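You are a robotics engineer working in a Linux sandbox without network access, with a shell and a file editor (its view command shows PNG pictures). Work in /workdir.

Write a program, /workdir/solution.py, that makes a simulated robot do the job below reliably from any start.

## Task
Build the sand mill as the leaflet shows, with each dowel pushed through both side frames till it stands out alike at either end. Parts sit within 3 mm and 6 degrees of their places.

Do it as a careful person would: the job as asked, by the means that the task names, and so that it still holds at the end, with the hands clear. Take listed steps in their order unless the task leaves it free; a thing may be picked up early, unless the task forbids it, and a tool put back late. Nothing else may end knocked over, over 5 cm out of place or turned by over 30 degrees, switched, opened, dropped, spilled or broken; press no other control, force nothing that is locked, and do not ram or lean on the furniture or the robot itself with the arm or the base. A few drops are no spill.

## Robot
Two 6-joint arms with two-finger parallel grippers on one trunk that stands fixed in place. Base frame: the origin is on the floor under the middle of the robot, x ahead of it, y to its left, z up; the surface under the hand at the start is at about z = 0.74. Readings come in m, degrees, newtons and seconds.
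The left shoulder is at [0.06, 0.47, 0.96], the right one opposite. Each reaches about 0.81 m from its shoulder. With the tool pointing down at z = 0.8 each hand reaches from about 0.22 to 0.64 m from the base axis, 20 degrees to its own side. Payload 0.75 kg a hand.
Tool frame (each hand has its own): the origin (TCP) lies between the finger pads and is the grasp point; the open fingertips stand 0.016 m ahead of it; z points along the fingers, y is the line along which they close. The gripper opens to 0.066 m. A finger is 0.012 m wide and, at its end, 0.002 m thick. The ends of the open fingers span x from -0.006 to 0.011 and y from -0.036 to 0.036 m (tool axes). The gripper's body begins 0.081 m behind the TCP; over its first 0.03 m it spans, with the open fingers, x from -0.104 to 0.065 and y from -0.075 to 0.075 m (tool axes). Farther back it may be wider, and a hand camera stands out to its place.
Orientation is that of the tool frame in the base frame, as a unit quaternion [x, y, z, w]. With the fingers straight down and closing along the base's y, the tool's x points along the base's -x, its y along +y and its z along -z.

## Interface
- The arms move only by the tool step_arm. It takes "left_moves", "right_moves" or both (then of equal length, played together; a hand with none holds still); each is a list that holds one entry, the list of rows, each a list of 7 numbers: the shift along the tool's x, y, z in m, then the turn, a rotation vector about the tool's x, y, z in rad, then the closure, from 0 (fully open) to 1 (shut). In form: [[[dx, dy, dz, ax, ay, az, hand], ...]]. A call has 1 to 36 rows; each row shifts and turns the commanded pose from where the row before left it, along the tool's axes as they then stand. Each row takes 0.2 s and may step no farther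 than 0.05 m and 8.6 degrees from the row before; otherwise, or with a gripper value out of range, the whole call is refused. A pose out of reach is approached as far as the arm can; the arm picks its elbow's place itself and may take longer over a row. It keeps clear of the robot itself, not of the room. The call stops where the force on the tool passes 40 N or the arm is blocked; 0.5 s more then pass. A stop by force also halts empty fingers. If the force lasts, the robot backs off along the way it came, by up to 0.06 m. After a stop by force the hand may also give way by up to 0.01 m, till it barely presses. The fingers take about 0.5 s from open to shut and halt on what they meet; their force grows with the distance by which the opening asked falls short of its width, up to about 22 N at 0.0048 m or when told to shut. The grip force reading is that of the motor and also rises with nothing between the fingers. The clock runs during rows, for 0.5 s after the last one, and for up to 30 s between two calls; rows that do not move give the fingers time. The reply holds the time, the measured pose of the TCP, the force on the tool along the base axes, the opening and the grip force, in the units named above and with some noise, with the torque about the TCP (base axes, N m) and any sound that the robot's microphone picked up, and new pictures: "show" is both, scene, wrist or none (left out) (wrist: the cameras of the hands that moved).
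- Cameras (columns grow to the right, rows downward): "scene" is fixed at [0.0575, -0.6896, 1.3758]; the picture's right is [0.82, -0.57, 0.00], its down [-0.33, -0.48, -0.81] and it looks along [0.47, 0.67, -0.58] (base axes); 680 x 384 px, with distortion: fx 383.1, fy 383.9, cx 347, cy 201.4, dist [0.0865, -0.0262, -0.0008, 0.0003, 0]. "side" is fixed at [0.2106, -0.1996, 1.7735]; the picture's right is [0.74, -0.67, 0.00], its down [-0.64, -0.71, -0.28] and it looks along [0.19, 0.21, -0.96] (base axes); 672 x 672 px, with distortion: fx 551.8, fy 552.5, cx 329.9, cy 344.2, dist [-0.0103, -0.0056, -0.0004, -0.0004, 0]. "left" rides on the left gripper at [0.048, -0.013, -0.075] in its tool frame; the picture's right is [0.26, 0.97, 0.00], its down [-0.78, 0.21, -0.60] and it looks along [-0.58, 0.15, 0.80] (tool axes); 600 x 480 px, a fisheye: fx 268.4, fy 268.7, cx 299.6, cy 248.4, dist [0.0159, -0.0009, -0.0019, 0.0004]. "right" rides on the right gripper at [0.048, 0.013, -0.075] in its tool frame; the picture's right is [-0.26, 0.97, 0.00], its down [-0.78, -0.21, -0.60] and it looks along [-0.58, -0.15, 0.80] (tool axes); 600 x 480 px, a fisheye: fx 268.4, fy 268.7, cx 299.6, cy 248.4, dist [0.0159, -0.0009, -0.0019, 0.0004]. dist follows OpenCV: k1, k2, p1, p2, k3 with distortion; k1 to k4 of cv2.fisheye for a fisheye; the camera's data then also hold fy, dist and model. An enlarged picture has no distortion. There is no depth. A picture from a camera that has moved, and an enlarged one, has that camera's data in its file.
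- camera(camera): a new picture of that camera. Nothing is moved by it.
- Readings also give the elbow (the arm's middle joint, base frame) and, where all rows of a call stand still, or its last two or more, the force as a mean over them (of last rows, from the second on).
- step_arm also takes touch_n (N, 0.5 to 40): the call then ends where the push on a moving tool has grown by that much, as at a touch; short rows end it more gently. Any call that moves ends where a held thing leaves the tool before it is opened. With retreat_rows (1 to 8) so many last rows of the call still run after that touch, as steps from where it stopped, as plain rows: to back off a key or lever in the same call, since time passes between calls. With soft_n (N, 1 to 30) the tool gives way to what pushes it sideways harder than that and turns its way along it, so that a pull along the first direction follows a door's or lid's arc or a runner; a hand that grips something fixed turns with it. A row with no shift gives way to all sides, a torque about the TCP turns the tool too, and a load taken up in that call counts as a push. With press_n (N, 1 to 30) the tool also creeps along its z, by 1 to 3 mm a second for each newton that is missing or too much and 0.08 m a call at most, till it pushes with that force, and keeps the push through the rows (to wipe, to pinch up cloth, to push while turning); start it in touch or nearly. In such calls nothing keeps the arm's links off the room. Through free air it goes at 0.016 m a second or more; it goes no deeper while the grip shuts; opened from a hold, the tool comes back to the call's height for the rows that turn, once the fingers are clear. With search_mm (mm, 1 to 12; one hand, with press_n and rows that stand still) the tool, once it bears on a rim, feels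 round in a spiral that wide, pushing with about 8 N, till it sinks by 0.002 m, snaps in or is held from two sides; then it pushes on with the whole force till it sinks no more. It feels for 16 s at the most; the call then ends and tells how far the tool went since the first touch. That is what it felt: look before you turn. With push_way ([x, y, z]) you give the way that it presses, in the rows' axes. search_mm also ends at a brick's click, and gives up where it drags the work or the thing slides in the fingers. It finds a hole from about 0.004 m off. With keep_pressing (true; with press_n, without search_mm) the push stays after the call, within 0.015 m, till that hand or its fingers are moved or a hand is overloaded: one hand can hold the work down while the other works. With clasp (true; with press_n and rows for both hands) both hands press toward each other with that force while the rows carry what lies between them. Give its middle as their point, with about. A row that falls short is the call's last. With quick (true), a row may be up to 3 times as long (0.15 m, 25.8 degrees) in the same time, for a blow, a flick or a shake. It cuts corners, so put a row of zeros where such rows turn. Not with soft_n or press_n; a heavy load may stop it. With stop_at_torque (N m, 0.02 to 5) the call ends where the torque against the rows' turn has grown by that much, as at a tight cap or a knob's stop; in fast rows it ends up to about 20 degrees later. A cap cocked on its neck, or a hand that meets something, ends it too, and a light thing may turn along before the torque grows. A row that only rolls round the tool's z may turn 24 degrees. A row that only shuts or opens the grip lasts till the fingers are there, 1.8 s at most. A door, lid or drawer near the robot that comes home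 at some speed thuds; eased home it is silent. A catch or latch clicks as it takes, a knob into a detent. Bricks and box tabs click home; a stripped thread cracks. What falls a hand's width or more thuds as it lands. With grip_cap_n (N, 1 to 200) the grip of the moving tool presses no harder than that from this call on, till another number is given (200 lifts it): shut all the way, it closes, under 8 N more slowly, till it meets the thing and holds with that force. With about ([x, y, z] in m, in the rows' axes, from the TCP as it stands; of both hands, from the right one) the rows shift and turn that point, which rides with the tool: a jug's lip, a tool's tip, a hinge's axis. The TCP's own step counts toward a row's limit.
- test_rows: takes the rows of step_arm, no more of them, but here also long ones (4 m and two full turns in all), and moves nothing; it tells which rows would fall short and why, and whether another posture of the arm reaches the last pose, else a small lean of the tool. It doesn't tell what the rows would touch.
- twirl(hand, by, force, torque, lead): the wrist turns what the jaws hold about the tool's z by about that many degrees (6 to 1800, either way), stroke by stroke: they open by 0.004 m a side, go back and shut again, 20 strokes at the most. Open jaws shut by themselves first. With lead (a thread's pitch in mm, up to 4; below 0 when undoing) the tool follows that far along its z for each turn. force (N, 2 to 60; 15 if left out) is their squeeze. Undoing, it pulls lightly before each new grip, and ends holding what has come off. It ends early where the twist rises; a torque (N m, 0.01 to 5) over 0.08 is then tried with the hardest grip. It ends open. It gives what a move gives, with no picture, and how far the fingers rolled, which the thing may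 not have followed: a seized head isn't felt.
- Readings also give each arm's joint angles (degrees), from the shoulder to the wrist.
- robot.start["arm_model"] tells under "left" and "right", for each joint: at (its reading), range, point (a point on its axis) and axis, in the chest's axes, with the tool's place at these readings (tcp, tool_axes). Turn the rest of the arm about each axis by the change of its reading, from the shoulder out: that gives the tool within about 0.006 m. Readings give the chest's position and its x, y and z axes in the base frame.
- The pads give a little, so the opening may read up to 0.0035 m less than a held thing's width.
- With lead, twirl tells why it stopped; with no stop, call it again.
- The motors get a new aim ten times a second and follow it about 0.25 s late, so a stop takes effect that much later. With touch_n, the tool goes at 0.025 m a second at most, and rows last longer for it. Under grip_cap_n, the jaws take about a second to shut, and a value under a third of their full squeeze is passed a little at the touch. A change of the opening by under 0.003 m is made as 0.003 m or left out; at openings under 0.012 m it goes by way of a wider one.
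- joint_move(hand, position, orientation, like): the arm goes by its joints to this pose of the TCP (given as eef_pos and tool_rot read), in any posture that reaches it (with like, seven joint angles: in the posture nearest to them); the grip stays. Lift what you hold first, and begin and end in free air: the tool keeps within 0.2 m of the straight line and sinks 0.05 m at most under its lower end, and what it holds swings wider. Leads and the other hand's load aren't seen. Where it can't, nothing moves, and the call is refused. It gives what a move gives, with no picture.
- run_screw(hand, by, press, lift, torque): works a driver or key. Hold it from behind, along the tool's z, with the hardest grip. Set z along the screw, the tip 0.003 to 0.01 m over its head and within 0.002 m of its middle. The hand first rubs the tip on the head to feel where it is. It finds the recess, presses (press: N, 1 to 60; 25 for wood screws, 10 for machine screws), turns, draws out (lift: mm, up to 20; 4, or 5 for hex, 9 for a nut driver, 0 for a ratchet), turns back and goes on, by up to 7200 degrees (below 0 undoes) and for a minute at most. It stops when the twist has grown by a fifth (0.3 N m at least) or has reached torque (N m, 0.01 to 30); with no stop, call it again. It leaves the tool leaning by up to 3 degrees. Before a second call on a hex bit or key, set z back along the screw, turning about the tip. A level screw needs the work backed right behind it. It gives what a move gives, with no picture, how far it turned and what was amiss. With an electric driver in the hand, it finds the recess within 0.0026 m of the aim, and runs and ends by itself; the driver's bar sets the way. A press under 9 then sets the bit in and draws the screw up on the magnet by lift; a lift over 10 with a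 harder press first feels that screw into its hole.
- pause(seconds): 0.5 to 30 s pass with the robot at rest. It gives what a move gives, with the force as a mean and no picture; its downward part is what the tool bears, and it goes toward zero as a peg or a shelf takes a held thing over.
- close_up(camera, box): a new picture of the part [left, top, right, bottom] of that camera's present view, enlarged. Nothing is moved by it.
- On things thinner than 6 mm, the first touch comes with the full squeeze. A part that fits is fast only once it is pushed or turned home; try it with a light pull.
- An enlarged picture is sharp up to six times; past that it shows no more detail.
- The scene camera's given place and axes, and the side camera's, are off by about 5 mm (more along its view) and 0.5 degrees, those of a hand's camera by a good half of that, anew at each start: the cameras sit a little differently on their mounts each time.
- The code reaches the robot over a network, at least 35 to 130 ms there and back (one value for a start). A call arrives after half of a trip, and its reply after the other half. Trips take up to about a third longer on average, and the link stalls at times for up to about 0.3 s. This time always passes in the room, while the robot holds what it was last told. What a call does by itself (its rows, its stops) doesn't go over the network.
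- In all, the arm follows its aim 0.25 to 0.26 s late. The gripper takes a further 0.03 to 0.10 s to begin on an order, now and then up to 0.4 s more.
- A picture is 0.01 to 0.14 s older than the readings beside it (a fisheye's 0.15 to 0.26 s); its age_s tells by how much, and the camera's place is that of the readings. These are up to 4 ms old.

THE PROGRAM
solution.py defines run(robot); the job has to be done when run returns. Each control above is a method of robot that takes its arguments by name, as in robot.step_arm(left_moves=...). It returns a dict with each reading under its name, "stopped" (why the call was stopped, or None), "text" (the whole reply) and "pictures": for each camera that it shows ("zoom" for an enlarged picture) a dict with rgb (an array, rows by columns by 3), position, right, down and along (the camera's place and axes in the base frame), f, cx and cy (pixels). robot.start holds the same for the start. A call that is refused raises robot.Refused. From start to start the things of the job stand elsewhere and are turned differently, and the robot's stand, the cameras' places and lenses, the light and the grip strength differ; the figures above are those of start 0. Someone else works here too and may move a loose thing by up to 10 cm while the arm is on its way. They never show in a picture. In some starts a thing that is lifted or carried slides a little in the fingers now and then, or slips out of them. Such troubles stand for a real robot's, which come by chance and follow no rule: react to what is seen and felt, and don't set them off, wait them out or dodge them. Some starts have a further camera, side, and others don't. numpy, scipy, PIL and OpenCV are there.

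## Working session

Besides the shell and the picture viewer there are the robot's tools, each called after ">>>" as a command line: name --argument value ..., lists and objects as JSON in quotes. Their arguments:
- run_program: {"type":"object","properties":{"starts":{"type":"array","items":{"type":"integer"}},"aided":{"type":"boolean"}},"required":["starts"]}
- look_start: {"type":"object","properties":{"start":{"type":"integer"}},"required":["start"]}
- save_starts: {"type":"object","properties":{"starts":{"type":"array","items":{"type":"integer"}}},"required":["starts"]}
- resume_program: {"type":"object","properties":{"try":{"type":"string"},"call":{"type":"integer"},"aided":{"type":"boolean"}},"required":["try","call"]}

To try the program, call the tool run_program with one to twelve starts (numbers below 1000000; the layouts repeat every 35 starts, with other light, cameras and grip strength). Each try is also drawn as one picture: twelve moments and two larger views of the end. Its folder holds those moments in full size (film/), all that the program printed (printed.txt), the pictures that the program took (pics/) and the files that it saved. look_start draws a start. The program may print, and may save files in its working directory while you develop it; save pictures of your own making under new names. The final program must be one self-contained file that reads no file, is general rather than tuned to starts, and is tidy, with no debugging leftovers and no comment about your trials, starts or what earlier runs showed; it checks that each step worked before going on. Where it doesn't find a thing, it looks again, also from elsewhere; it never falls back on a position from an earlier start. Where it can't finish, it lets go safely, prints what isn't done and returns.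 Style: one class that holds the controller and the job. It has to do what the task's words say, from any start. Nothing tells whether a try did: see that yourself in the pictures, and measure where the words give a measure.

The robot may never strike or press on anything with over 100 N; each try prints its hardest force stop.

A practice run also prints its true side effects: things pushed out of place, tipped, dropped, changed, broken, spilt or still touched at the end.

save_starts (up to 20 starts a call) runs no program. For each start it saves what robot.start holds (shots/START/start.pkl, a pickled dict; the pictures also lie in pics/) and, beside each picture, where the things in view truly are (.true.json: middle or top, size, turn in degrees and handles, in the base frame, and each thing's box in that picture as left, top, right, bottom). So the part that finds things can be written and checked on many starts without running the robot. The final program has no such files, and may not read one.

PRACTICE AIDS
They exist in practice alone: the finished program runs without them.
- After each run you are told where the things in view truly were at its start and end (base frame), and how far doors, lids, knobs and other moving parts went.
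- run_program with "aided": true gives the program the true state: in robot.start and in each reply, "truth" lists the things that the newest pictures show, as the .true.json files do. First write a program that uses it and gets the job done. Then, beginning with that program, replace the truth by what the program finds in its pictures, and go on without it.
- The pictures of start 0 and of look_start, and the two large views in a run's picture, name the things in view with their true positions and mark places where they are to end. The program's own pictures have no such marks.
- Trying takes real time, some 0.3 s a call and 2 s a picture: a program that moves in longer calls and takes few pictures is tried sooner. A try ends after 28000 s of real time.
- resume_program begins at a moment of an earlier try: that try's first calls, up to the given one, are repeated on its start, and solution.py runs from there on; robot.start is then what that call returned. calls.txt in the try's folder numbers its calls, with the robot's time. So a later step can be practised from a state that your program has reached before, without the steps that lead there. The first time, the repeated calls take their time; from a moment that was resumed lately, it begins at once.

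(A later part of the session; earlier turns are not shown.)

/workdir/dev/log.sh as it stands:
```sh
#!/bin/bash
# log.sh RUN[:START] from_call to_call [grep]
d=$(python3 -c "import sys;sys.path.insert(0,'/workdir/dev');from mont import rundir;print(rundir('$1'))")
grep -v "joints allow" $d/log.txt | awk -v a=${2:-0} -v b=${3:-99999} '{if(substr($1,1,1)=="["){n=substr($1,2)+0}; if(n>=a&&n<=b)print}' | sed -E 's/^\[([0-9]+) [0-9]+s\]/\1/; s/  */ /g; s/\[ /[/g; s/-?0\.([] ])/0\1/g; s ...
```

>>> run_program --starts '[0,3,32,9]' --aided true

```text
start 0: the program ran to its end; ended at 995 s after 522 calls; force stops 0; side effects: sand mill dowel on the floor; picture: runs/036_start0/film.png
truly, at the start (base frame, m): mill base middle [0.388, 0.029, 0.749], turned 15.0 degrees; catch tray middle [0.372, 0.173, 0.753], turned -7.0 degrees; side frame middle [0.589, 0.322, 0.836], turned -87.0 degrees; side frame middle [0.535, 0.319, 0.836], turned -87.0 degrees; paddle wheel middle [0.666, -0.186, 0.768], turned 56.0 degrees; paddle wheel middle [0.37, -0.406, 0.768], turned 6.0 degrees; dowel middle [0.342, -0.143, 0.755], turned -88.0 degrees; dowel middle [0.343, -0.187, 0.755], turned -88.0 degrees; dowel middle [0.345, -0.231, 0.755], turned -88.0 degrees; dowel middle [0.346, -0.275, 0.755], turned -88.0 degrees; top deck middle [0.558, -0.233, 0.755], turned -95.0 degrees; sand hopper middle [0.441, 0.264, 0.762], turned -77.0 degrees; sand sieve middle [0.67, 0.255, 0.75], turned -85.0 degrees; frame rack middle [0.562, 0.32, 0.749], turned -87.0 degrees; dowel rest middle [0.344, -0.209, 0.748], turned -88.0 degrees; wheel cradle middle [0.455, -0.22, 0.745], turned -90.0 degrees
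truly, at the end (base frame, m): mill base middle [0.387, 0.03, 0.749], turned 15.0 degrees; catch tray middle [0.387, 0.03, 0.759], turned 15.0 degrees; side frame middle [0.394, 0.006, 0.836], turned 15.0 degrees; side frame middle [0.381, 0.054, 0.836], turned 15.0 degrees; paddle wheel middle [0.608, 0.457, 0.769], turned 129.0 degrees; paddle wheel middle [0.37, -0.406, 0.768], turned 6.0 degrees; dowel middle [0.18, -0.586, 0.005], turned 89.0 degrees; dowel middle [0.343, -0.187, 0.755], turned -88.0 degrees; dowel middle [0.345, -0.231, 0.755], turned -88.0 degrees; dowel middle [0.346, -0.275, 0.755], turned -88.0 degrees; top deck middle [0.558, -0.233, 0.755], turned -95.0 degrees; sand hopper middle [0.441, 0.264, 0.762], turned -77.0 degrees; sand sieve middle [0.67, 0.255, 0.75], turned -85.0 degrees
Setback: the arm stopped: stopped in row 9 (left hand): the held thing left the tool; the commanded pose is now the measured one
Setback: the arm stopped: stopped in row 10 (left hand): the held thing left the tool; the commanded pose is now the measured one
Setback: the arm stopped: stopped in row 13 (left hand): the held thing left the tool; the commanded pose is now the measured one
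Setback: the yellow isn't where it was
Setback: the arm stopped: stopped in row 20 (right hand): the held thing left the tool; the commanded pose is now the measured one
Setback: the dowel 1 can't be found
Setback: the dowel 1 can't be found
Setback: the dowel 1 can't be found
NOT DONE ['tray', 'frame 1', 'frame 2'] t 995.0 calls 522 cpu 113.263058537

start 3: the program ran to its end; ended at 356 s after 186 calls; force stops 0; side effects: sand mill frame is still touched; picture: runs/036_start3/film.png
truly, at the start (base frame, m): mill base middle [0.363, -0.075, 0.749], turned -1.0 degrees; catch tray middle [0.322, 0.147, 0.753], turned 10.0 degrees; side frame middle [0.616, 0.26, 0.836], turned -89.0 degrees; side frame middle [0.562, 0.259, 0.836], turned -89.0 degrees; paddle wheel middle [0.442, 0.037, 0.768], turned -67.0 degrees; paddle wheel middle [0.568, -0.096, 0.768], turned 69.0 degrees; dowel middle [0.269, -0.219, 0.755], turned -75.0 degrees; dowel middle [0.28, -0.261, 0.755], turned -75.0 degrees; dowel middle [0.292, -0.304, 0.755], turned -75.0 degrees; dowel middle [0.303, -0.346, 0.755], turned -75.0 degrees; top deck middle [0.524, -0.309, 0.755], turned -69.0 degrees; sand hopper middle [0.364, 0.425, 0.762], turned -180.0 degrees; sand sieve middle [0.441, 0.375, 0.75], turned -111.0 degrees; dowel rest middle [0.286, -0.282, 0.748], turned -75.0 degrees; wheel cradle middle [0.405, -0.27, 0.745], turned -90.0 degrees; frame rack middle [0.589, 0.26, 0.749], turned -89.0 degrees
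truly, at the end (base frame, m): mill base middle [0.363, -0.075, 0.749], turned -1.0 degrees; catch tray middle [0.363, -0.075, 0.759], turned 179.0 degrees; side frame middle [0.259, -0.082, 1.029], turned -41.0 degrees; side frame middle [0.364, -0.05, 0.836], turned 179.0 degrees; paddle wheel middle [0.403, -0.459, 0.769], turned -120.0 degrees; paddle wheel middle [0.568, -0.096, 0.768], turned 69.0 degrees; dowel middle [0.269, -0.219, 0.755], turned -75.0 degrees; dowel middle [0.28, -0.261, 0.755], turned -75.0 degrees; dowel middle [0.292, -0.304, 0.755], turned -75.0 degrees; dowel middle [0.303, -0.346, 0.755], turned -75.0 degrees; top deck middle [0.524, -0.309, 0.755], turned -69.0 degrees; sand hopper middle [0.364, 0.425, 0.762], turned -180.0 degrees; sand sieve middle [0.441, 0.375, 0.75], turned -111.0 degrees; dowel rest middle [0.286, -0.282, 0.748], turned -75.0 degrees; wheel cradle middle [0.405, -0.27, 0.745], turned -90.0 degrees
Setback: the left arm finds no way
Setback: the left arm finds no way
Setback: the left arm finds no way
Setback: the left arm finds no way
Setback: the left arm finds no way
Setback: the left arm finds no way
The left hand stays where it is: there is no room to set the frame 2 down
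NOT DONE ['tray', 'frame 1'] t 356.0 calls 186 cpu 85.708720485

start 32: the program ran to its end; ended at 913 s after 528 calls; force stops 0; side effects: sand mill cradle was pushed out of place; picture: runs/036_start32/film.png
truly, at the start (base frame, m): mill base middle [0.409, -0.062, 0.749], turned -18.0 degrees; catch tray middle [0.36, 0.304, 0.753], turned -71.0 degrees; side frame middle [0.508, 0.253, 0.836], turned -95.0 degrees; side frame middle [0.454, 0.258, 0.836], turned -95.0 degrees; paddle wheel middle [0.296, 0.106, 0.768], turned 1.0 degrees; paddle wheel middle [0.35, -0.426, 0.768], turned -95.0 degrees; dowel middle [0.274, -0.222, 0.755], turned -87.0 degrees; dowel middle [0.276, -0.266, 0.755], turned -87.0 degrees; dowel middle [0.278, -0.31, 0.755], turned -87.0 degrees; dowel middle [0.28, -0.354, 0.755], turned -87.0 degrees; top deck middle [0.506, -0.259, 0.755], turned -85.0 degrees; sand hopper middle [0.26, 0.218, 0.762], turned -140.0 degrees; sand sieve middle [0.704, 0.286, 0.75], turned 80.0 degrees; wheel cradle middle [0.405, -0.27, 0.745], turned -90.0 degrees; dowel rest middle [0.277, -0.288, 0.748], turned -87.0 degrees; frame rack middle [0.481, 0.256, 0.749], turned -95.0 degrees
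truly, at the end (base frame, m): mill base middle [0.397, -0.49, 0.749], turned -8.0 degrees; catch tray middle [0.397, -0.49, 0.759], turned -8.0 degrees; side frame middle [0.394, -0.515, 0.836], turned -8.0 degrees; side frame middle [0.4, -0.262, 0.793], turned 37.0 degrees; paddle wheel middle [0.52, -0.449, 0.769], turned -153.0 degrees; paddle wheel middle [0.365, -0.315, 0.768], turned 79.0 degrees; dowel middle [0.441, -0.281, 0.78], turned -65.0 degrees; dowel middle [0.276, -0.264, 0.755], turned -87.0 degrees; dowel middle [0.278, -0.308, 0.755], turned -87.0 degrees; dowel middle [0.279, -0.352, 0.755], turned -87.0 degrees; top deck middle [0.506, -0.259, 0.755], turned -85.0 degrees; sand hopper middle [0.26, 0.218, 0.762], turned -140.0 degrees; sand sieve middle [0.704, 0.286, 0.75], turned 80.0 degrees
Setback: the dowel 1 doesn't go through
Setback: the arm stopped: stopped in row 12 (left hand): the held thing left the tool; the commanded pose is now the measured one
Setback: the right arm fell short
Setback: the right arm fell short
Setback: the base can't be found
Setback: the base can't be found
NOT DONE ['tray', 'frame 1', 'frame 2'] t 913.0 calls 528 cpu 88.874464895

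start 9: the program ran to its end; ended at 220 s after 107 calls; force stops 0; side effects: none; picture: runs/036_start9/film.png
truly, at the start (base frame, m): mill base middle [0.587, -0.033, 0.749], turned -18.0 degrees; catch tray middle [0.401, -0.103, 0.753], turned 122.0 degrees; side frame middle [0.457, 0.19, 0.836], turned -91.0 degrees; side frame middle [0.403, 0.19, 0.836], turned -91.0 degrees; paddle wheel middle [0.469, -0.445, 0.768], turned -15.0 degrees; paddle wheel middle [0.324, -0.431, 0.768], turned 119.0 degrees; dowel middle [0.337, -0.208, 0.755], turned -93.0 degrees; dowel middle [0.335, -0.251, 0.755], turned -93.0 degrees; dowel middle [0.333, -0.295, 0.755], turned -93.0 degrees; dowel middle [0.33, -0.339, 0.755], turned -93.0 degrees; top deck middle [0.656, -0.248, 0.755], turned -97.0 degrees; sand hopper middle [0.305, 0.315, 0.762], turned -162.0 degrees; sand sieve middle [0.671, 0.275, 0.75], turned -91.0 degrees; frame rack middle [0.43, 0.19, 0.749], turned -91.0 degrees; dowel rest middle [0.334, -0.273, 0.748], turned -93.0 degrees; wheel cradle middle [0.455, -0.32, 0.745], turned -90.0 degrees
truly, at the end (base frame, m): mill base middle [0.37, -0.06, 0.749], turned -180.0 degrees; catch tray middle [0.617, -0.428, 0.753], turned -32.0 degrees; side frame middle [0.457, 0.19, 0.836], turned -91.0 degrees; side frame middle [0.403, 0.19, 0.836], turned -91.0 degrees; paddle wheel middle [0.469, -0.445, 0.768], turned -15.0 degrees; paddle wheel middle [0.324, -0.431, 0.768], turned 119.0 degrees; dowel middle [0.337, -0.208, 0.755], turned -93.0 degrees; dowel middle [0.335, -0.251, 0.755], turned -93.0 degrees; dowel middle [0.333, -0.295, 0.755], turned -93.0 degrees; dowel middle [0.33, -0.339, 0.755],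 turned -93.0 degrees; top deck middle [0.656, -0.248, 0.755], turned -97.0 degrees; sand hopper middle [0.305, 0.315, 0.762], turned -162.0 degrees; sand sieve middle [0.671, 0.275, 0.75], turned -91.0 degrees; dowel rest middle [0.334, -0.273, 0.748], turned -93.0 degrees; frame rack middle [0.43, 0.19, 0.749], turned -91.0 degrees; wheel cradle middle [0.455, -0.32, 0.745], turned -90.0 degrees
Setback: there is no room to set the base down
Setback: the base didn't stay where it was put
FAILED ValueError('max() iterable argument is empty')
```

```bash
cd /workdir; for s in 0 3 32 9; do ls -la --time-style=full-iso runs/036_start$s/log.txt runs/036_start$s/solution.py | awk '{print $7,$9}'; done; dev/log.sh 36:0 0 9999 'FOUND|SITE|SETBACK|TEXT|SAVED|seat|axle|pick|hand_over|move|put_aside|find|survey|TRUTH|STATUS|recover' | head -100
```

```text
06:27:47.810552448 runs/036_start0/log.txt
06:11:35.725919870 runs/036_start0/solution.py
06:18:37.501783530 runs/036_start3/log.txt
06:11:37.031839974 runs/036_start3/solution.py
06:30:43.335494593 runs/036_start32/log.txt
06:11:37.535322034 runs/036_start32/solution.py
06:15:54.823374731 runs/036_start9/log.txt
06:11:37.957200546 runs/036_start9/solution.py
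0 survey
20 FOUND base [391.4 34.1 758. 0 0 13.4] 6.5
20 FOUND deck [560.7 -231.9 752. -0.4 0.3 -94.8] 27.1
20 FOUND frame 1 [535.2 321.2 758.1 0.1 -0.1 -86.6] 30.2
20 FOUND frame 2 [588.9 324.4 758.1 0.1 -0.1 -86.6] 24.6
20 FOUND hopper [441.4 265.7 740 0.1 0 0 ] 10.1
20 FOUND sieve [668. 256.2 740.1 0.1 -0.1 0 ] 10.7
20 FOUND yellow [667.6 -184. 766.6 -0.3 -0.9 56.9] 8.5
20 FOUND red [372.4 -406. 766.3 -0.6 0.7 6. ] 6.1
20 FOUND dowel 1 [342.4 -142.8 755. 0.3 -0.3 -87.8] 5.0
20 FOUND dowel 2 [344.3 -186.7 755.1 0.3 -0.3 -87.7] 6.8
20 FOUND dowel 3 [346.1 -230.5 755. -0.1 0.1 -87.6] 4.3
20 FOUND dowel 4 [347.7 -273.7 755.3 0.1 -0.2 -88.6] 5.0
20 FOUND cradle [457.2 -218.4 740.1 0 0 90 ] 14.4
20 FOUND leaflet [743.4 101.3 753.6 -0.3 1.3 -2.6] 18.4
20 FOUND tray [372.1 174.6 739.8 -0.1 0 -7.2] 8.0
20 SAVED 20_survey
20 SITE 2.7 [388.8 30.9 14.8] left tried 4 of 2955
20 SAVED 20_place_base
20 seat tray 12 ['base'] base
20 pick left tray 8
30 TEXT stopped in row 9 (left hand): the held thing left the tool; the commanded pose is now the measured one stopped in row 9 (left hand): the held 
30 SAVED 30_seat
30 SETBACK ('the arm stopped: stopped in row 9 (left hand): the held thing left the tool; the commanded pose is now the measured one',) ['assemble', '
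30 recover
33 find tray
38 FOUND tray [372.7 171.4 739.5 -1.1 0.6 -6.7] 7.0
47 STATUS
48 TRUTH
48 SAVED 48_recover
48 SITE 2.6 [389.7 30.5 14.7] left tried 4 of 2967
48 SAVED 48_place_base
48 seat tray 12 ['base'] base
48 pick left tray 8
60 TEXT stopped in row 10 (left hand): the held thing left the tool; the commanded pose is now the measured one stopped in row 10 (left hand): the hel
60 SAVED 60_seat
60 SETBACK ('the arm stopped: stopped in row 10 (left hand): the held thing left the tool; the commanded pose is now the measured one',) ['assemble', 
60 recover
63 find tray
68 FOUND tray [388.3 143.8 743.7 -3.6 -5.8 -44.8] 11.2
77 STATUS
78 TRUTH
78 SAVED 78_recover
78 SITE 4.0 [389.3 29.6 14.7] left tried 4 of 2986
78 put_aside tray
78 move tray
78 pick left tray 8
97 SAVED 97_place_base
97 seat tray 12 ['base'] base
97 pick left tray 8
136 STATUS tray [0 0.6 -12.3]
137 TRUTH
137 SAVED 137_seat
137 seat frame 1 11 ['base'] base
137 pick left frame 1 1
174 STATUS frame 1 [-0.3 25.2 0.2] lean 0.1 tray [0 0.6 -12.3]
175 TRUTH frame [0 25. 78.] t0
175 SAVED 175_seat
175 seat frame 2 11 ['base'] base
175 pick left frame 2 0
224 STATUS frame 1 [-0.3 25.1 0.1] lean -0.2 frame 2 [-0.1 -24.9 0.2] lean -0.1 tray [0 0.6 -12.3]
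225 TRUTH frame [1. -25. 78.] t0 frame [0 25. 78.] t0
225 SAVED 225_seat
225 axle dowel 1 low axle yellow
231 put_aside yellow left
231 move yellow
231 pick right yellow 0
251 pick left dowel 1 11
266 hand_over left
281 pick left yellow 0
294 TEXT stopped in row 13 (left hand): the held thing left the tool; the commanded pose is now the measured one heard: thud | stopped in row 13 (left
294 SAVED 294_axle
294 SETBACK ('the arm stopped: stopped in row 13 (left hand): the held thing left the tool; the commanded pose is now the measured one',) ['assemble',
294 recover
297 find yellow
302 FOUND yellow [564.6 473.5 759.4 90.6 1. 4.2] 5.9
302 SAVED 302_recover
302 axle dowel 1 low axle yellow
309 put_aside yellow left
309 move yellow
309 pick left yellow 6
328 pick left yellow 0
336 SAVED 336_axle
336 SETBACK ("the yellow isn't where it was", 'yellow') ['assemble', 'g', 'g', 'axle', 'g', 'fetch', 'g', 'pick', 'g', 'grip']
336 recover yellow
339 find yellow
344 FOUND yellow [608. 456.3 767.7 15.2 30.6 -49.8] 5.8
344 SAVED 344_recover
344 axle dowel 1 low axle yellow
346 TEXT stopped in row 20 (right hand): the held thing left the tool; the commanded pose is now the measured one heard: thud | stopped in row 20 (rig
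346 SAVED 346_axle
346 SETBACK ('the arm stopped: stopped in row 20 (right hand): the held thing left the tool; the commanded pose is now the measured one',) ['assemble'
346 recover
349 find dowel 1
358 survey
410 SAVED 410_survey
410 SAVED 410_recover
410 SETBACK ("the dowel 1 can't be found",) ['g', 'g', 'recover', 'g', 'find', 'g', 'g', 'survey']
410 recover
411 SAVED 411_recover
```

View /workdir/runs/036_start0/film.png

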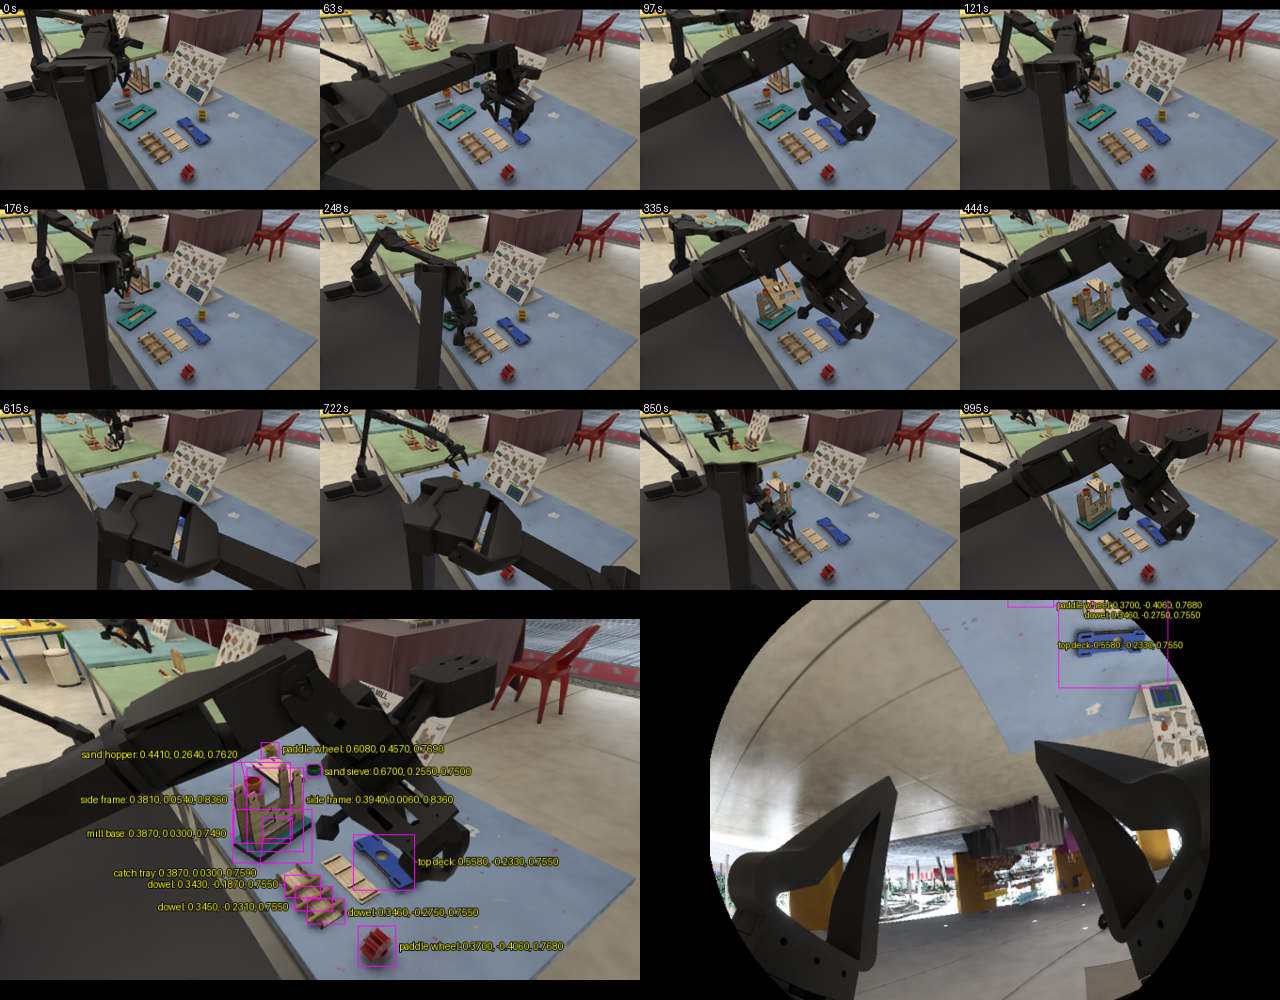

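```bash
cd /workdir && W=220 dev/log.sh 36:0 20 31 | tail -22; echo ...; W=220 dev/log.sh 36:0 48 60 | tail -22; sed -n '20,32p' runs/036_start0/calls.txt | tr '\n' ';'
```

```text
20 SAVED 20_survey
20 place_base
20 SITE 2.7 [388.8 30.9 14.8] left tried 4 of 2955
20 clear_site
20 SAVED 20_place_base
20 seat tray 12 ['base'] base
20 fetch tray
20 pick left tray 8
20 grip left tray 8
21 creep right [-1.06 -0.04 -1.6 ]
23 m106 p9 l tray 0.97/0.94 n154 s2 [1.4 0.3 0.8 0 -0.1 -0.1]
24 m107 p10 lz tray 0.94/0.86 n154 s4 [-0.2 0.1 0.9 -0.1 0 0.1]
25 creep right [-0.01 -0.74 0.26]
27 m108 p11 l tray 0.92/0.85 n154 s1 [-0.3 0.2 -0.1 0 0 0 ]
27 creep right [0.07 0.94 0.17]
28 trim left [-1.2 1.5 -18.4 0 -0.1 0 ] -> [-0.7 1.3 0.3 0.1 -0.1 0 ]
29 -> left tcp [377.77 175.03 771.44] open 37.1 F [-1.4, 0.1, -0.7] grip 22.1
30 TEXT stopped in row 9 (left hand): the held thing left the tool; the commanded pose is now the measured one stopped in row 9 (left hand): the held thing left the tool; the commanded pose is now the measured one
30 SAVED 30_seat
30 SETBACK ('the arm stopped: stopped in row 9 (left hand): the held thing left the tool; the commanded pose is now the measured one',) ['assemble', 'g', 'g', 'seat', 'g', 'fetch', 'g', 'pick', 'line', 'follow', 'send', 
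30 recover
31 withdraw left
...
48 TRUTH
48 SAVED 48_recover
48 place_base
48 SITE 2.6 [389.7 30.5 14.7] left tried 4 of 2967
48 clear_site
48 SAVED 48_place_base
48 seat tray 12 ['base'] base
48 fetch tray
48 pick left tray 8
48 grip left tray 8
51 m124 p19 l tray 0.95/0.92 n154 s6 [-0.5 0.2 1.8 -0.1 -0.3 -0.1]
52 m125 p20 lz tray 0.93/0.81 n154 s5 [-0.1 0.2 0.7 0.1 -0.1 0 ]
53 creep right [-0.32 0.22 -0.63]
55 m126 p21 l tray 0.95/0.90 n154 s3 [0 0 0.6 0.1 -0.1 0 ]
56 trim left [-1.3 0.3 -20.3 0.1 0.3 0.2] -> [-0.3 0.4 0 0 -0.2 0.2]
57 -> left tcp [376.29 172.28 771.65] open 37.1 F [0.8, -1.4, 0.3] grip 22.0
58 check_hold left 2 3
59 m127 p22 l tray 0.86/0.79 n134 s0 [0.3 0.4 0.3 0.3 -0.2 0.2]
60 TEXT stopped in row 10 (left hand): the held thing left the tool; the commanded pose is now the measured one stopped in row 10 (left hand): the held thing left the tool; the commanded pose is now the measured one
60 SAVED 60_seat
60 SETBACK ('the arm stopped: stopped in row 10 (left hand): the held thing left the tool; the commanded pose is now the measured one',) ['assemble', 'g', 'g', 'seat', 'g', 'go', 'follow', 'send', 'send']
60 recover
20 32.9 s camera;21 62.8 s step_arm;22 67.2 s step_arm;23 67.4 s camera;24 67.5 s close_up;25 68.6 s step_arm;26 70.4 s step_arm;27 70.6 s camera;28 72.2 s step_arm;29 73.7 s step_arm;30 76.4 s step_arm;31 78.1 s pause;32 79.0 s joint_move;
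```

```bash
cd /workdir && W=220 dev/log.sh 36:0 78 98 | tail -42; echo ...; W=200 dev/log.sh 36:0 251 295 | tail -62
```

```text
78 TRUTH
78 SAVED 78_recover
78 place_base
78 SITE 4.0 [389.3 29.6 14.7] left tried 4 of 2986
78 clear_site
78 put_aside tray
78 move tray
78 fetch tray
78 pick left tray 8
78 grip left tray 8
81 m143 p30 l tray 0.92/0.64 n154 s6 [0.2 -1. 1.1 -0.1 -0.3 -0.4]
82 m144 p31 lz tray 0.90/0.62 n154 s3 [-0.1 0.2 0.5 0.1 0 -0.1]
82 creep right [0.04 0.39 -1.04]
85 m145 p32 l tray 0.90/0.57 n154 s4 [0.1 -0.2 0.5 -0.1 -0.3 -0.1]
86 trim left [0.9 0.4 -19.1 -0.1 0.6 0 ] -> [-0.9 -0.4 -0.3 0.1 -0.2 -0.1]
87 -> left tcp [388.99 141.25 779.3 ] open 37.1 F [0.4, 0.1, -0.6] grip 22.7
88 check_hold left 2 3
89 m146 p33 l tray 0.85/0.74 n137 s2 [0.5 -0.1 1.8 -2.3 -1.4 -0.2]
90 check_hold left
91 m147 p34 l tray 0.85/0.76 n137 s0 [0 -0.2 0.2 -0.3 0.2 0 ]
93 let_go left
96 m148 p35 l tray 0.97/0.91 n154 s0 [-0.3 -0.5 0 -0.4 -0.2 0 ]
97 m149 p36 lz tray 0.94/0.84 n163 s3 [0.2 0.4 -0.4 0.2 -0.4 0 ]
97 SAVED 97_place_base
97 seat tray 12 ['base'] base
97 fetch tray
97 pick left tray 8
97 grip left tray 8
...
251 m237 p91 rz yellow 0.67/0.36 n94 s12 [-0.2 -0.4 2.2 -0.2 0.2 0.2]
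251 fetch dowel 1
251 pick left dowel 1 11
253 grip left dowel 1 11
254 creep right [1.11 -0.08 0.19]
255 creep right [-0.75 0.15 -0.63]
257 m238 p92 l dowel 1 0.76/0.72 n95 s1 [-0.3 0.2 -0.5 -0.3 0 -0.1]
258 m239 p93 lz dowel 1 0.85/0.70 n114 s14 [-0.8 -0.4 0.6 0 0 0.3]
261 m240 p94 l dowel 1 0.86/0.79 n127 s1 [-0.2 0.1 0 0 0 -0.1]
263 trim left [-0.2 2.7 -20.3 -0.2 -0.2 -0.1] -> [0.4 -1.1 -0.9 0 0.2 0.2]
264 -> left tcp [300 -142.23 765.85] open 8.8 F [0.6, 0.3, -0.3] grip 22.3
265 check_hold left 2 3
266 m241 p95 l dowel 1 0.88/0.83 n24 s0 [-0.8 -0.6 1.5 0.6 0 0.5]
266 hand_over left
268 check_hold left
269 m242 p96 l dowel 1 0.94/0.91 n22 s1 [-0.2 0.4 0.8 1.3 0 0.3]
269 grip right dowel 1 0
272 m243 p97 r dowel 1 0.83/0.74 n110 s2 [0.4 1.4 -3.1 -1.9 0 -0.4]
273 m244 p98 rz dowel 1 0.83/0.76 n110 s9 [0 0.2 -0.6 -0.2 0 -0.2]
276 m245 p99 r dowel 1 0.81/0.50 n108 s1 [0.2 -0.3 0 0 0 -0.1]
276 creep left [0.15 0.77 -0.16]
277 trim right [-0.6 -1. -21.1 0 -0.2 0.1] -> [1.2 0.4 0.6 -0.2 0.2 -0.3]
277 creep left [-1.71 -0.08 -0.05]
278 -> right tcp [356.4 -57.64 1107.15] open 8.6 F [0.6, 0.8, -0.4] grip 21.6
280 check_hold right 2 4
281 m246 p100 r dowel 1 0.84/0.70 n101 s0 [0.8 -0.4 -0.2 -0.3 0 0.3]
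281 fetch yellow
281 pick left yellow 0
281 grip left yellow 0
284 m247 p101 l yellow 0.88/0.83 n84 s3 [-1.2 0.1 -0.7 0.1 0.1 -0.2]
285 m248 p102 lz yellow 0.74/0.53 n104 s12 [-0.5 0.2 0.3 0 0.2 -0.6]
288 m249 p103 l yellow 0.82/0.73 n80 s2 [0 -0.4 0 0.1 0 0 ]
288 creep right [-0.19 0.21 -0.67]
290 trim left [-0.1 0.2 -19.9 -0.1 0 0.2] -> [0.6 -0.6 1.1 0.3 0.2 0.1]
291 -> left tcp [343.54 207.21 801.25] open 39.2 F [1.1, -0.4, -0.3] grip 22.4
292 check_hold left 2 3
293 m250 p104 l yellow 0.87/0.80 n78 s0 [-0.6 0.1 -0.5 0.1 0.7 0.1]
293 pair 6.69 -0.01
294 TEXT stopped in row 13 (left hand): the held thing left the tool; the commanded pose is now the measured one heard: thud | stopped in row 13 (left hand): the held thing left the tool; the commande
294 SAVED 294_axle
294 SETBACK ('the arm stopped: stopped in row 13 (left hand): the held thing left the tool; the commanded pose is now the measured one',) ['assemble', 'g', 'g', 'axle', 'g', 'go', 'g', 'go', 'follow',
294 recover
295 withdraw right
295 withdraw left
```

```bash
cd /workdir && W=170 dev/log.sh 36:32 0 9999 'FOUND|SITE|SETBACK|TEXT|seat|axle|pick|hand_over|move|put_aside|find|survey|TRUTH|STATUS|recover|FED|ENTERED|HOLDER|pair|WIDE|False' | grep -v SAVED | sed -n '17,90p'
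```

```text
20 SITE 3.8 [406.9 -64.4 -18.1] right tried 3 of 4753
20 seat tray 12 ['base'] base
20 pick left tray 13
56 STATUS tray [0.1 -0.1 -12.4]
57 TRUTH
57 seat frame 1 11 ['base'] base
57 pick left frame 1 0
98 STATUS frame 1 [-0.2 25.1 0.2] lean 0.2 tray [0.1 -0.1 -12.4]
99 TRUTH frame [0 25. 78.] t0
99 seat frame 2 11 ['base'] base
99 pick left frame 2 4
143 STATUS frame 1 [-0.2 25. 0 ] lean 0.1 frame 2 [-0.4 -24.8 0.1] lean 0.1 tray [0.1 -0.1 -12.4]
144 TRUTH frame [-1. -24. 78.] t0 frame [0 25. 78.] t0
144 axle dowel 1 low axle yellow
151 pick right dowel 1 14
163 hand_over right
177 pick right yellow 0
182 m195 p67 rz yellow WIDE 0.51/0.25 n107 s6 [-0.6 1.2 1.2 -0.7 0.2 0 ]
189 pair 1.02 0.02
204 m218 p78 r frame 1 WIDE 0.63/0.43 n155 s1 [0.2 0.8 -0.4 1.2 1.6 0.6]
207 m224 p80 r frame 1 WIDE 0.84/0.52 n146 s1 [-0.6 -0.8 0.5 -1. 1.5 -0.3]
222 HOLDER gap 2.53 tool [-0.4 0.5 14.6 -0.2 3.3 179.5] lean [(0.1), (0.1)]
240 ENTERED ((0.22), (70.23))
246 FED [-0.8 -63.5 -0.1 -0.4 0.3 -1.2] [1.7 1.2 -0.4] lean [(0.0), (-0.6)] base [406. -63.5 -18.3]
252 FED [0.2 -62.5 -1. 1. 0.3 0.7] [-1.6 0.3 0.2] lean [(-1.6), (-2.1)] base [405.9 -63.5 -18.3]
260 m277 p96 r frame 1 WIDE 0.71/0.40 n124 s4 [-3.5 -0.4 1.4 -0.1 0.7 -0.1]
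261 m281 p97 l frame 1 WIDE 0.91/0.84 n312 s3 [3.6 -0.2 -1.4 0 -0.8 0 ]
261 FED [-1.2 -56.2 0.6 -0.5 0.4 -1.9] [-0.3 0.1 0.7] lean [(-1.5), (-3.1)] base [405. -65.3 -18.4]
266 FED [0.4 -55. -0.1 0.9 -0.1 0.6] [0 -0.5 0.3] lean [(-3.3), (-3.0)] base [405.1 -65.7 -18.6]
274 FED [-0.5 -55.4 0.2 0.5 0.7 -0.6] [-0.6 -0.9 0.8] lean [(-2.9), (-3.4)] base [404. -68.8 -19. ]
282 FED [-0.5 -56.2 0.5 0.1 0.6 -0.1] [-1.6 -1.1 1. ] lean [(-1.0), (-3.2)] base [402.4 -71.9 -19.7]
290 FED [-0.6 -56.5 0.8 -0.3 0.3 -0.9] [-1.1 -1. 0.6] lean [(-0.1), (-3.3)] base [401.2 -74.6 -20.2]
295 FED [0 -56.5 0.1 0.6 0.1 0.4] [-1.5 -1.1 0.8] lean [(-0.1), (-3.4)] base [400.8 -75.3 -20.3]
303 FED [-1. -56.9 0.2 0.7 0.5 -0.5] [-1.6 -1.3 0.6] lean [(0.9), (-3.0)] base [401. -75.6 -20.3]
311 FED [-0.5 -57.4 0 0.4 0.6 -0.6] [-1.2 -2. 0.6] lean [(2.0), (-3.2)] base [401. -75.6 -20.3]
318 m340 p112 r base: False 0.18/0.03 n40 s1 [0 -0.5 0 0 0 0.1]
319 FED [0.6 -58.1 -0.1 0.3 0.3 0.9] [-0.9 -3.4 0.5] lean [(3.5), (-3.3)] base [401.2 -75.5 -20.1]
319 SETBACK ("the dowel 1 doesn't go through",) ['assemble', 'g', 'g', 'axle', 'feed']
319 recover
323 TEXT stopped in row 12 (left hand): the held thing left the tool; the commanded pose is now the measured one stopped in row 12 (left hand): the held thing left the to
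323 SETBACK ('the arm stopped: stopped in row 12 (left hand): the held thing left the tool; the commanded pose is now the measured one',) ['g', 'g', 'recover', 'g', 'with
323 recover
331 find dowel 1
340 survey
343 TEXT None heard: thud, thud, thud
361 m348 p123 r base: False 0.01/0.02 n56 s0 [0.2 -0.5 0 0 0 -0.1]
361 m349 p122 r base: False 0.00/0.02 n63 s0 [0 0 0 0 0 0]
361 m350 p118 l base: False 0.00/0.02 n87 s0 [0 -0.3 0 0 0 -0.1]
361 m351 p119 l base: False 0.00/0.03 n35 s0 [0 0 0 0 0 0]
361 m353 p125 r base: False 0.03/0.02 n105 s1 [0 -1.8 -0.4 0 0 -0.3]
361 m355 p121 l base: False 0.00/0.03 n68 s0 [0 0.6 -0.2 0 0 0 ]
379 m357 p130 r base: False 0.00/0.01 n74 s0 [0 -1. 0 0 0 0.2]
379 m359 p126 l base: False 0.00/0.01 n112 s0 [0.3 0.7 0 0 0 0 ]
379 m360 p123 r base: False 0.01/0.02 n56 s0 [0.2 -0.5 0 0 0 -0.1]
379 m361 p122 r base: False 0.00/0.02 n63 s0 [0 0 0 0 0 0]
379 m362 p118 l base: False 0.00/0.02 n87 s0 [0 -0.3 0 0 0 -0.1]
379 m363 p119 l base: False 0.00/0.03 n35 s0 [0 0 0 0 0 0]
379 m368 p125 r base: False 0.03/0.02 n105 s1 [0 -1.8 -0.4 0 0 -0.3]
379 m370 p121 l base: False 0.00/0.03 n68 s0 [0 0.6 -0.2 0 0 0 ]
379 m372 p118 l dowel 1 WIDE 0.60/0.69 n20 s17 [-1. -24.3 0.9 0.3 0 4.8]
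379 m379 p125 r dowel 1 WIDE 0.57/0.31 n105 s7 [11.5 5. 1.8 0.8 0.1 -5.6]
379 m380 p126 l dowel 1 WIDE 0.59/0.58 n16 s12 [-4. -20.4 2.8 0.1 -0.1 -2.5]
379 m384 p130 r dowel 1 WIDE 0.87/0.90 n18 s20 [-22.2 -16.8 1.7 1. -0.1 -3. ]
379 FOUND dowel 1 [381.7 -322.9 779.1 1.5 -0.9 -60.8] 2.3
379 put_aside yellow right
379 move yellow
382 SETBACK ('the right arm fell short',) ['g', 'g', 'recover', 'g', 'put_aside', 'g', 'move', 'line', 'follow']
382 recover
383 put_aside yellow right
383 move yellow
387 SETBACK ('the right arm fell short',) ['g', 'g', 'recover', 'g', 'put_aside', 'g', 'move', 'line', 'follow']
387 recover
388 put_aside yellow right
388 move yellow
```

View /workdir/runs/036_start32/film.png

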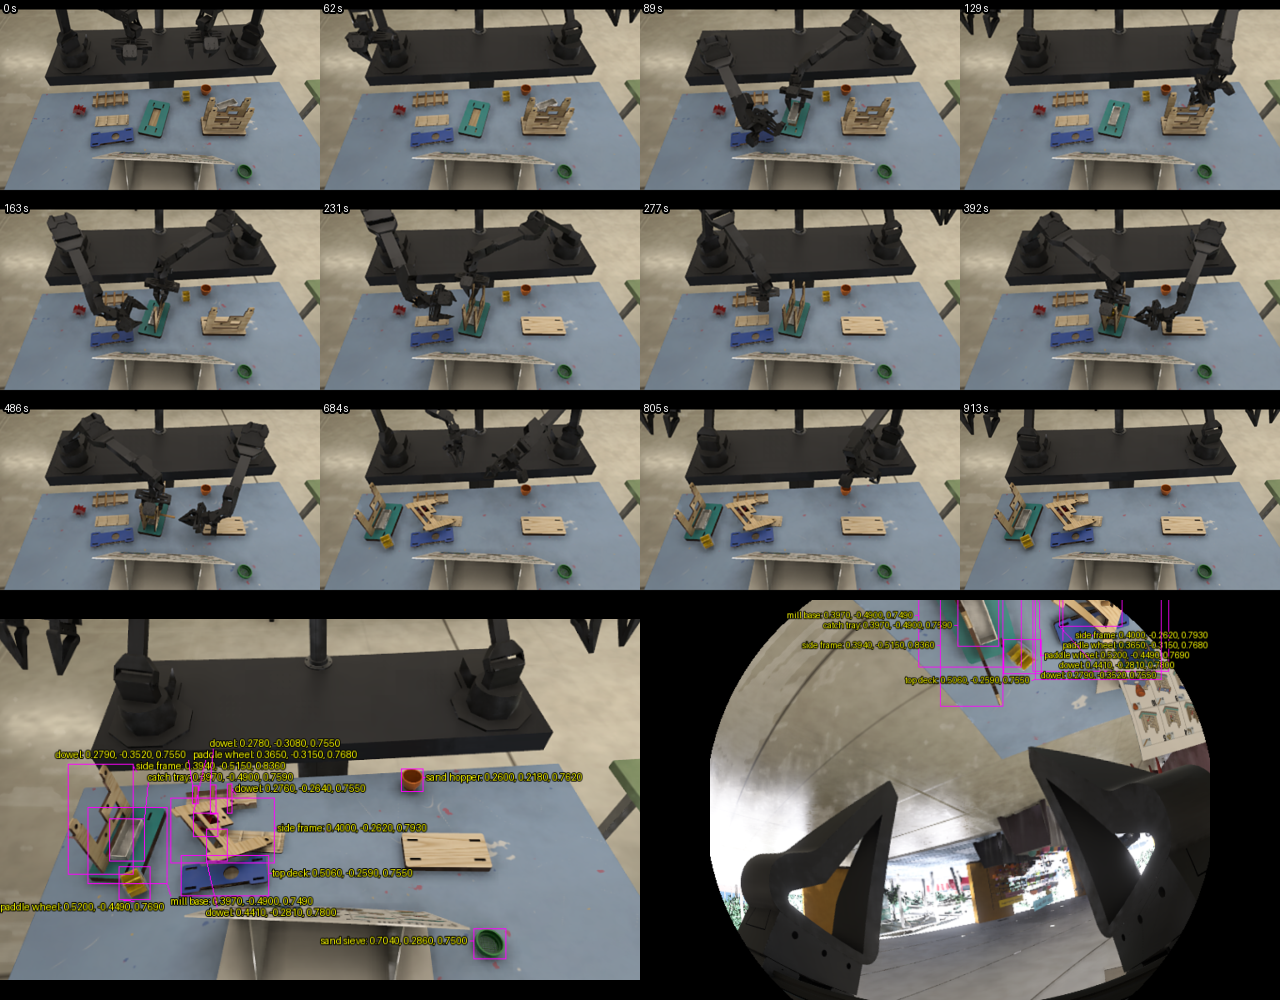

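```bash
cd /workdir && W=170 dev/log.sh 36:32 214 267 | grep -vE ' m[0-9]+ p.* base [01]' | cut -c1-140
```

```text
214 advance 0.0 -> 0.5 aside 0.6 [0.2, 0.3, 1.4]
216 m227 p81 l frame 1 0.93/0.91 n283 s2 [0.5 -0.1 -0.5 -0.1 -1.3 -0.1]
216 m228 p81 l frame 2 0.81/0.32 n39 s0 [0.1 0 0 0 0 0 ]
216 m229 p81 l yellow 0.68/0.56 n91 s1 [0 0 -0.1 0.8 0.2 0.1]
217 m230 p82 r frame 1 0.64/0.27 n144 s2 [-0.3 0.2 0.3 0 -0.1 -0.1]
217 m231 p82 r frame 2 0.85/0.74 n238 s0 [0.1 -0.1 0 0 0 0 ]
217 m232 p82 r yellow 0.83/0.77 n104 s1 [-0.2 -0.2 -0.1 -0.5 -0.1 -0.1]
218 m233 p83 rz frame 1 0.59/0.43 n36 s2 [0 0.3 0.2 0.1 0.1 0 ]
218 m234 p83 rz frame 2: None
218 m235 p83 rz yellow 0.71/0.53 n102 s3 [-0.2 -0.2 -0.1 -0.3 0 0.1]
219 advance 12.1 -> 12.1 aside 0.2 [-0.3, 0.4, 0.5]
220 advance 0.0 -> 0.1 aside 0.6 [-0.6, 0.5, 0.6]
221 m236 p84 r frame 1 0.77/0.33 n132 s1 [-0.2 0 0 -0.1 0 0 ]
221 m237 p84 r frame 2 0.82/0.69 n244 s1 [0.2 0.1 0 0 -0.1 0 ]
221 m238 p84 r yellow 0.81/0.74 n105 s0 [0.1 0.1 0 0.1 0 0.1]
221 trim right [0.1 -0.5 0.1 0.3 0.2 -0.2] -> [0.1 -0.5 0.1 0.3 0.2 -0.2]
222 m239 p85 r frame 1 0.77/0.34 n131 s0 [-0.1 -0.1 0 -0.1 0 0 ]
222 m240 p85 r frame 2 0.83/0.71 n243 s0 [0.1 0.1 0 0 0 0 ]
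222 m241 p85 r yellow 0.82/0.77 n105 s0 [0 0.1 0 0 0 0 ]
222 trim right [0.1 -0.5 0.1 0.2 0.2 -0.2] -> [0.1 -0.5 0.1 0.2 0.2 -0.2]
222 HOLDER gap 2.53 tool [-0.4 0.5 14.6 -0.2 3.3 179.5] lean [(0.1), (0.1)]
222 limit_grip left 4
224 -> left tcp [474.31 61.84 813.16] open 9.2 F [-1.0, -0.9, -0.6] grip 5.4
224 limit_grip right 4
225 -> right tcp [430.81 -71.3 841.79] open 39.8 F [-1.8, -1.1, -0.2] grip 5.0
225 line_up left 81 ['frame 1', 'frame 2']
227 m242 p86 r frame 1 0.69/0.31 n132 s1 [-0.1 -0.3 0 0 0.1 0 ]
227 m243 p86 r frame 2 0.80/0.61 n243 s0 [0.1 -0.1 0 0 0 0 ]
227 m244 p86 r dowel 1 0.89/0.39 n72 s1 [-0.4 -0.7 0.3 0 0 -0.2]
228 m245 p87 rz frame 1 0.69/0.37 n57 s3 [0.3 0.2 0.1 0.1 -0.1 0.1]
228 m246 p87 rz frame 2: None
228 m247 p87 rz dowel 1 0.84/0.50 n22 s2 [-0.1 0 -0.3 -0.3 0 -0.1]
229 m248 p88 l frame 1 0.89/0.79 n295 s0 [0.1 0 0.2 -0.1 0 0 ]
229 m249 p88 l frame 2 0.81/0.41 n45 s0 [0 0 0 0 0.1 0 ]
229 m250 p88 l dowel 1 0.86/0.67 n103 s1 [-0.2 0.2 0.1 0.1 0 0.1]
230 m251 p89 lz frame 1 0.94/0.86 n153 s7 [-0.2 0.5 -0.1 0.2 -0.1 0 ]
230 m252 p89 lz frame 2 0.85/0.50 n28 s2 [-0.2 0.2 -0.1 0 0.1 0 ]
230 m253 p89 lz dowel 1 0.75/0.54 n51 s2 [0 0 0.2 0 0 0 ]
230 lined up 0.78 ((0.56), (80.78))
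231 advance 7.3 -> 8.1 aside 2.1 [-4.5, 2.6, 1.7]
232 advance 8.1 -> 7.2 aside 2.0 [3.4, -1.9, -2.5]
233 advance 7.5 -> 7.6 aside 1.8 [-1.2, 0.1, 1.0]
234 advance 7.6 -> 7.7 aside 0.6 [2.5, -2.0, -2.6]
234 creep right [-0.41 0.27 -0.68]
235 advance 4.7 -> 4.4 aside 1.7 [-3.0, 2.0, 1.7]
236 advance 1.4 -> 2.3 aside 0.7 [0.4, 0.1, -1.9]
237 advance 0.0 -> 1.3 aside 2.7 [2.2, -0.7, -0.9]
238 advance -2.0 -> -1.3 aside 1.1 [-3.1, 2.2, 1.7]
239 m254 p90 r frame 1 0.77/0.60 n113 s3 [0.4 -0.2 1.2 2.1 0.1 0 ]
239 m255 p90 r frame 2 0.82/0.66 n243 s3 [-0.4 0 0.4 -1.4 -0.1 -0.1]
239 m256 p90 r dowel 1 0.93/0.92 n59 s0 [-0.3 -0.1 -0.1 0 0 0 ]
240 m257 p91 l frame 1 0.89/0.84 n315 s5 [0.4 -0.1 -0.8 -0.1 -0.1 0 ]
240 m258 p91 l frame 2 0.87/0.63 n50 s6 [-0.2 0 0.6 -0.1 0.1 0 ]
240 m259 p91 l dowel 1 0.82/0.56 n91 s0 [-0.2 0 0.1 0.3 0 0.3]
240 ENTERED ((0.22), (70.23))
242 feed r0.0 [1.8 -67.5 0 0.1 0 0.9] [0.7, -0.1, -3.2] [3.0, 2.9, 0.3]
242 creep right [0.02 0.16 1.43]
243 feed r0.0 [1.3 -65.4 -0.4 0.2 0.1 0.9] [-3.2, 3.1, 1.9] [3.0, 3.8, -0.9]
244 feed r0.0 [-0.5 -63.8 -0.6 0.2 0.3 0.9] [-0.4, 1.3, -1.6] [1.8, 1.4, 0.1]
245 m261 p92 r frame 1 0.77/0.39 n127 s4 [0.3 -0.3 -0.9 -2. 0.1 -0.1]
245 m262 p92 r frame 2 0.85/0.75 n242 s4 [0 0.1 -0.7 2.1 -0.1 0 ]
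245 m263 p92 r dowel 1 0.90/0.79 n54 s1 [1.1 -0.2 0 -0.2 0 -1.5]
246 m265 p93 l frame 1 0.89/0.84 n307 s2 [0 -0.2 0.3 0 -0.1 0 ]
246 m266 p93 l frame 2 0.60/0.42 n53 s1 [0.1 0.1 0.2 0 0 0 ]
246 m267 p93 l dowel 1 0.82/0.60 n85 s0 [0 0.1 -0.1 0 0 0 ]
246 FED [-0.8 -63.5 -0.1 -0.4 0.3 -1.2] [1.7 1.2 -0.4] lean [(0.0), (-0.6)] base [406. -63.5 -18.3]
248 feed r0.0 [-2.2 -61.3 -0.1 -0.2 0.4 -0.6] [-2.0, 3.5, 1.7] [2.7, 2.3, -1.0]
249 feed r0.0 [-0.5 -61.1 -0.6 -0.2 0.3 -0.5] [-0.9, 1.9, 1.3] [2.1, 1.7, -0.8]
249 creep right [-0.6 -0.51 0.01]
250 feed r0.0 [-0.4 -60.9 -0.6 -0.2 0.3 -0.5] [-3.6, 2.2, 1.1] [3.1, 1.5, -0.8]
251 m269 p94 r frame 1 0.65/0.47 n124 s4 [-0.6 -0.3 0.9 1.7 -0.1 -0.1]
251 m270 p94 r frame 2 0.82/0.72 n233 s9 [0.6 0 0.4 0.5 0.1 0 ]
251 m271 p94 r dowel 1 0.89/0.74 n56 s0 [0 0.1 -0.2 -0.1 0 -0.2]
252 m273 p95 l frame 1 0.89/0.82 n340 s4 [0.3 -0.1 -0.4 0 0 0 ]
252 m274 p95 l frame 2 0.79/0.57 n60 s17 [-0.2 0.1 1.1 -0.1 0 0 ]
252 m275 p95 l dowel 1 0.86/0.69 n85 s1 [-0.4 -0.1 0.4 0.7 0 0.7]
252 FED [0.2 -62.5 -1. 1. 0.3 0.7] [-1.6 0.3 0.2] lean [(-1.6), (-2.1)] base [405.9 -63.5 -18.3]
255 feed r1.2 [-0.4 -60.4 0.7 0.6 0.4 -0.1] [-0.2, 0.7, 1.9] [0.6, 0.3, -1.9]
257 feed r1.2 [-1.1 -55.9 0.4 0.6 0.8 0 ] [1.1, 0.1, 2.1] [0.2, 0.3, -0.4]
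259 feed r1.2 [-1.4 -53.2 0 0.4 0.5 0.1] [-0.9, 0.7, 1.4] [0.5, -0.9, -0.7]
260 m277 p96 r frame 1 WIDE 0.71/0.40 n124 s4 [-3.5 -0.4 1.4 -0.1 0.7 -0.1]
260 m278 p96 r frame 2 0.85/0.74 n226 s7 [-0.2 -0.3 0.3 1. 0 -0.1]
260 m279 p96 r dowel 1 0.91/0.79 n45 s2 [1.3 -0.3 0.1 -0.2 0 -1.5]
261 m281 p97 l frame 1 WIDE 0.91/0.84 n312 s3 [3.6 -0.2 -1.4 0 -0.8 0 ]
261 m282 p97 l frame 2 0.86/0.72 n53 s10 [-0.1 0.1 1. -0.1 0.1 0 ]
261 m283 p97 l dowel 1 0.82/0.61 n76 s0 [0 0.1 -0.1 0.1 0 0.1]
261 FED [-1.2 -56.2 0.6 -0.5 0.4 -1.9] [-0.3 0.1 0.7] lean [(-1.5), (-3.1)] base [405. -65.3 -18.4]
262 feed r0.0 [0 -54.5 0.5 0.1 0.2 -1.3] [-3.2, 2.9, 1.7] [5.3, 4.7, 0.2]
263 feed r0.0 [0.2 -54. -0.2 0.4 -0.1 -1.1] [-4.3, 3.3, 2.7] [4.3, 2.9, 0.7]
264 feed r0.0 [0.1 -53.7 -1. 0.1 -0.1 -1.3] [-1.4, 2.5, -0.8] [2.2, 2.8, 0.9]
265 m285 p98 r frame 1 0.84/0.64 n61 s2 [0.1 0.3 0.8 1.8 0 -0.1]
265 m286 p98 r frame 2 0.85/0.74 n224 s2 [0 0 0.7 -1.2 -0.1 0 ]
265 m287 p98 r dowel 1 0.92/0.91 n44 s1 [-0.7 -0.1 -0.3 -0.3 0 0.3]
266 m289 p99 l frame 1 0.89/0.83 n309 s3 [-0.1 -0.3 -0.6 0.1 0 0 ]
266 m290 p99 l frame 2 0.81/0.63 n51 s3 [-0.1 0.1 0.5 -0.1 0 0 ]
266 m291 p99 l dowel 1 0.81/0.57 n77 s1 [-0.9 0 0.8 1.3 0 1.2]
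266 FED [0.4 -55. -0.1 0.9 -0.1 0.6] [0 -0.5 0.3] lean [(-3.3), (-3.0)] base [405.1 -65.7 -18.6]
266 creep right [-0.68 -0.63 -0.01]
```

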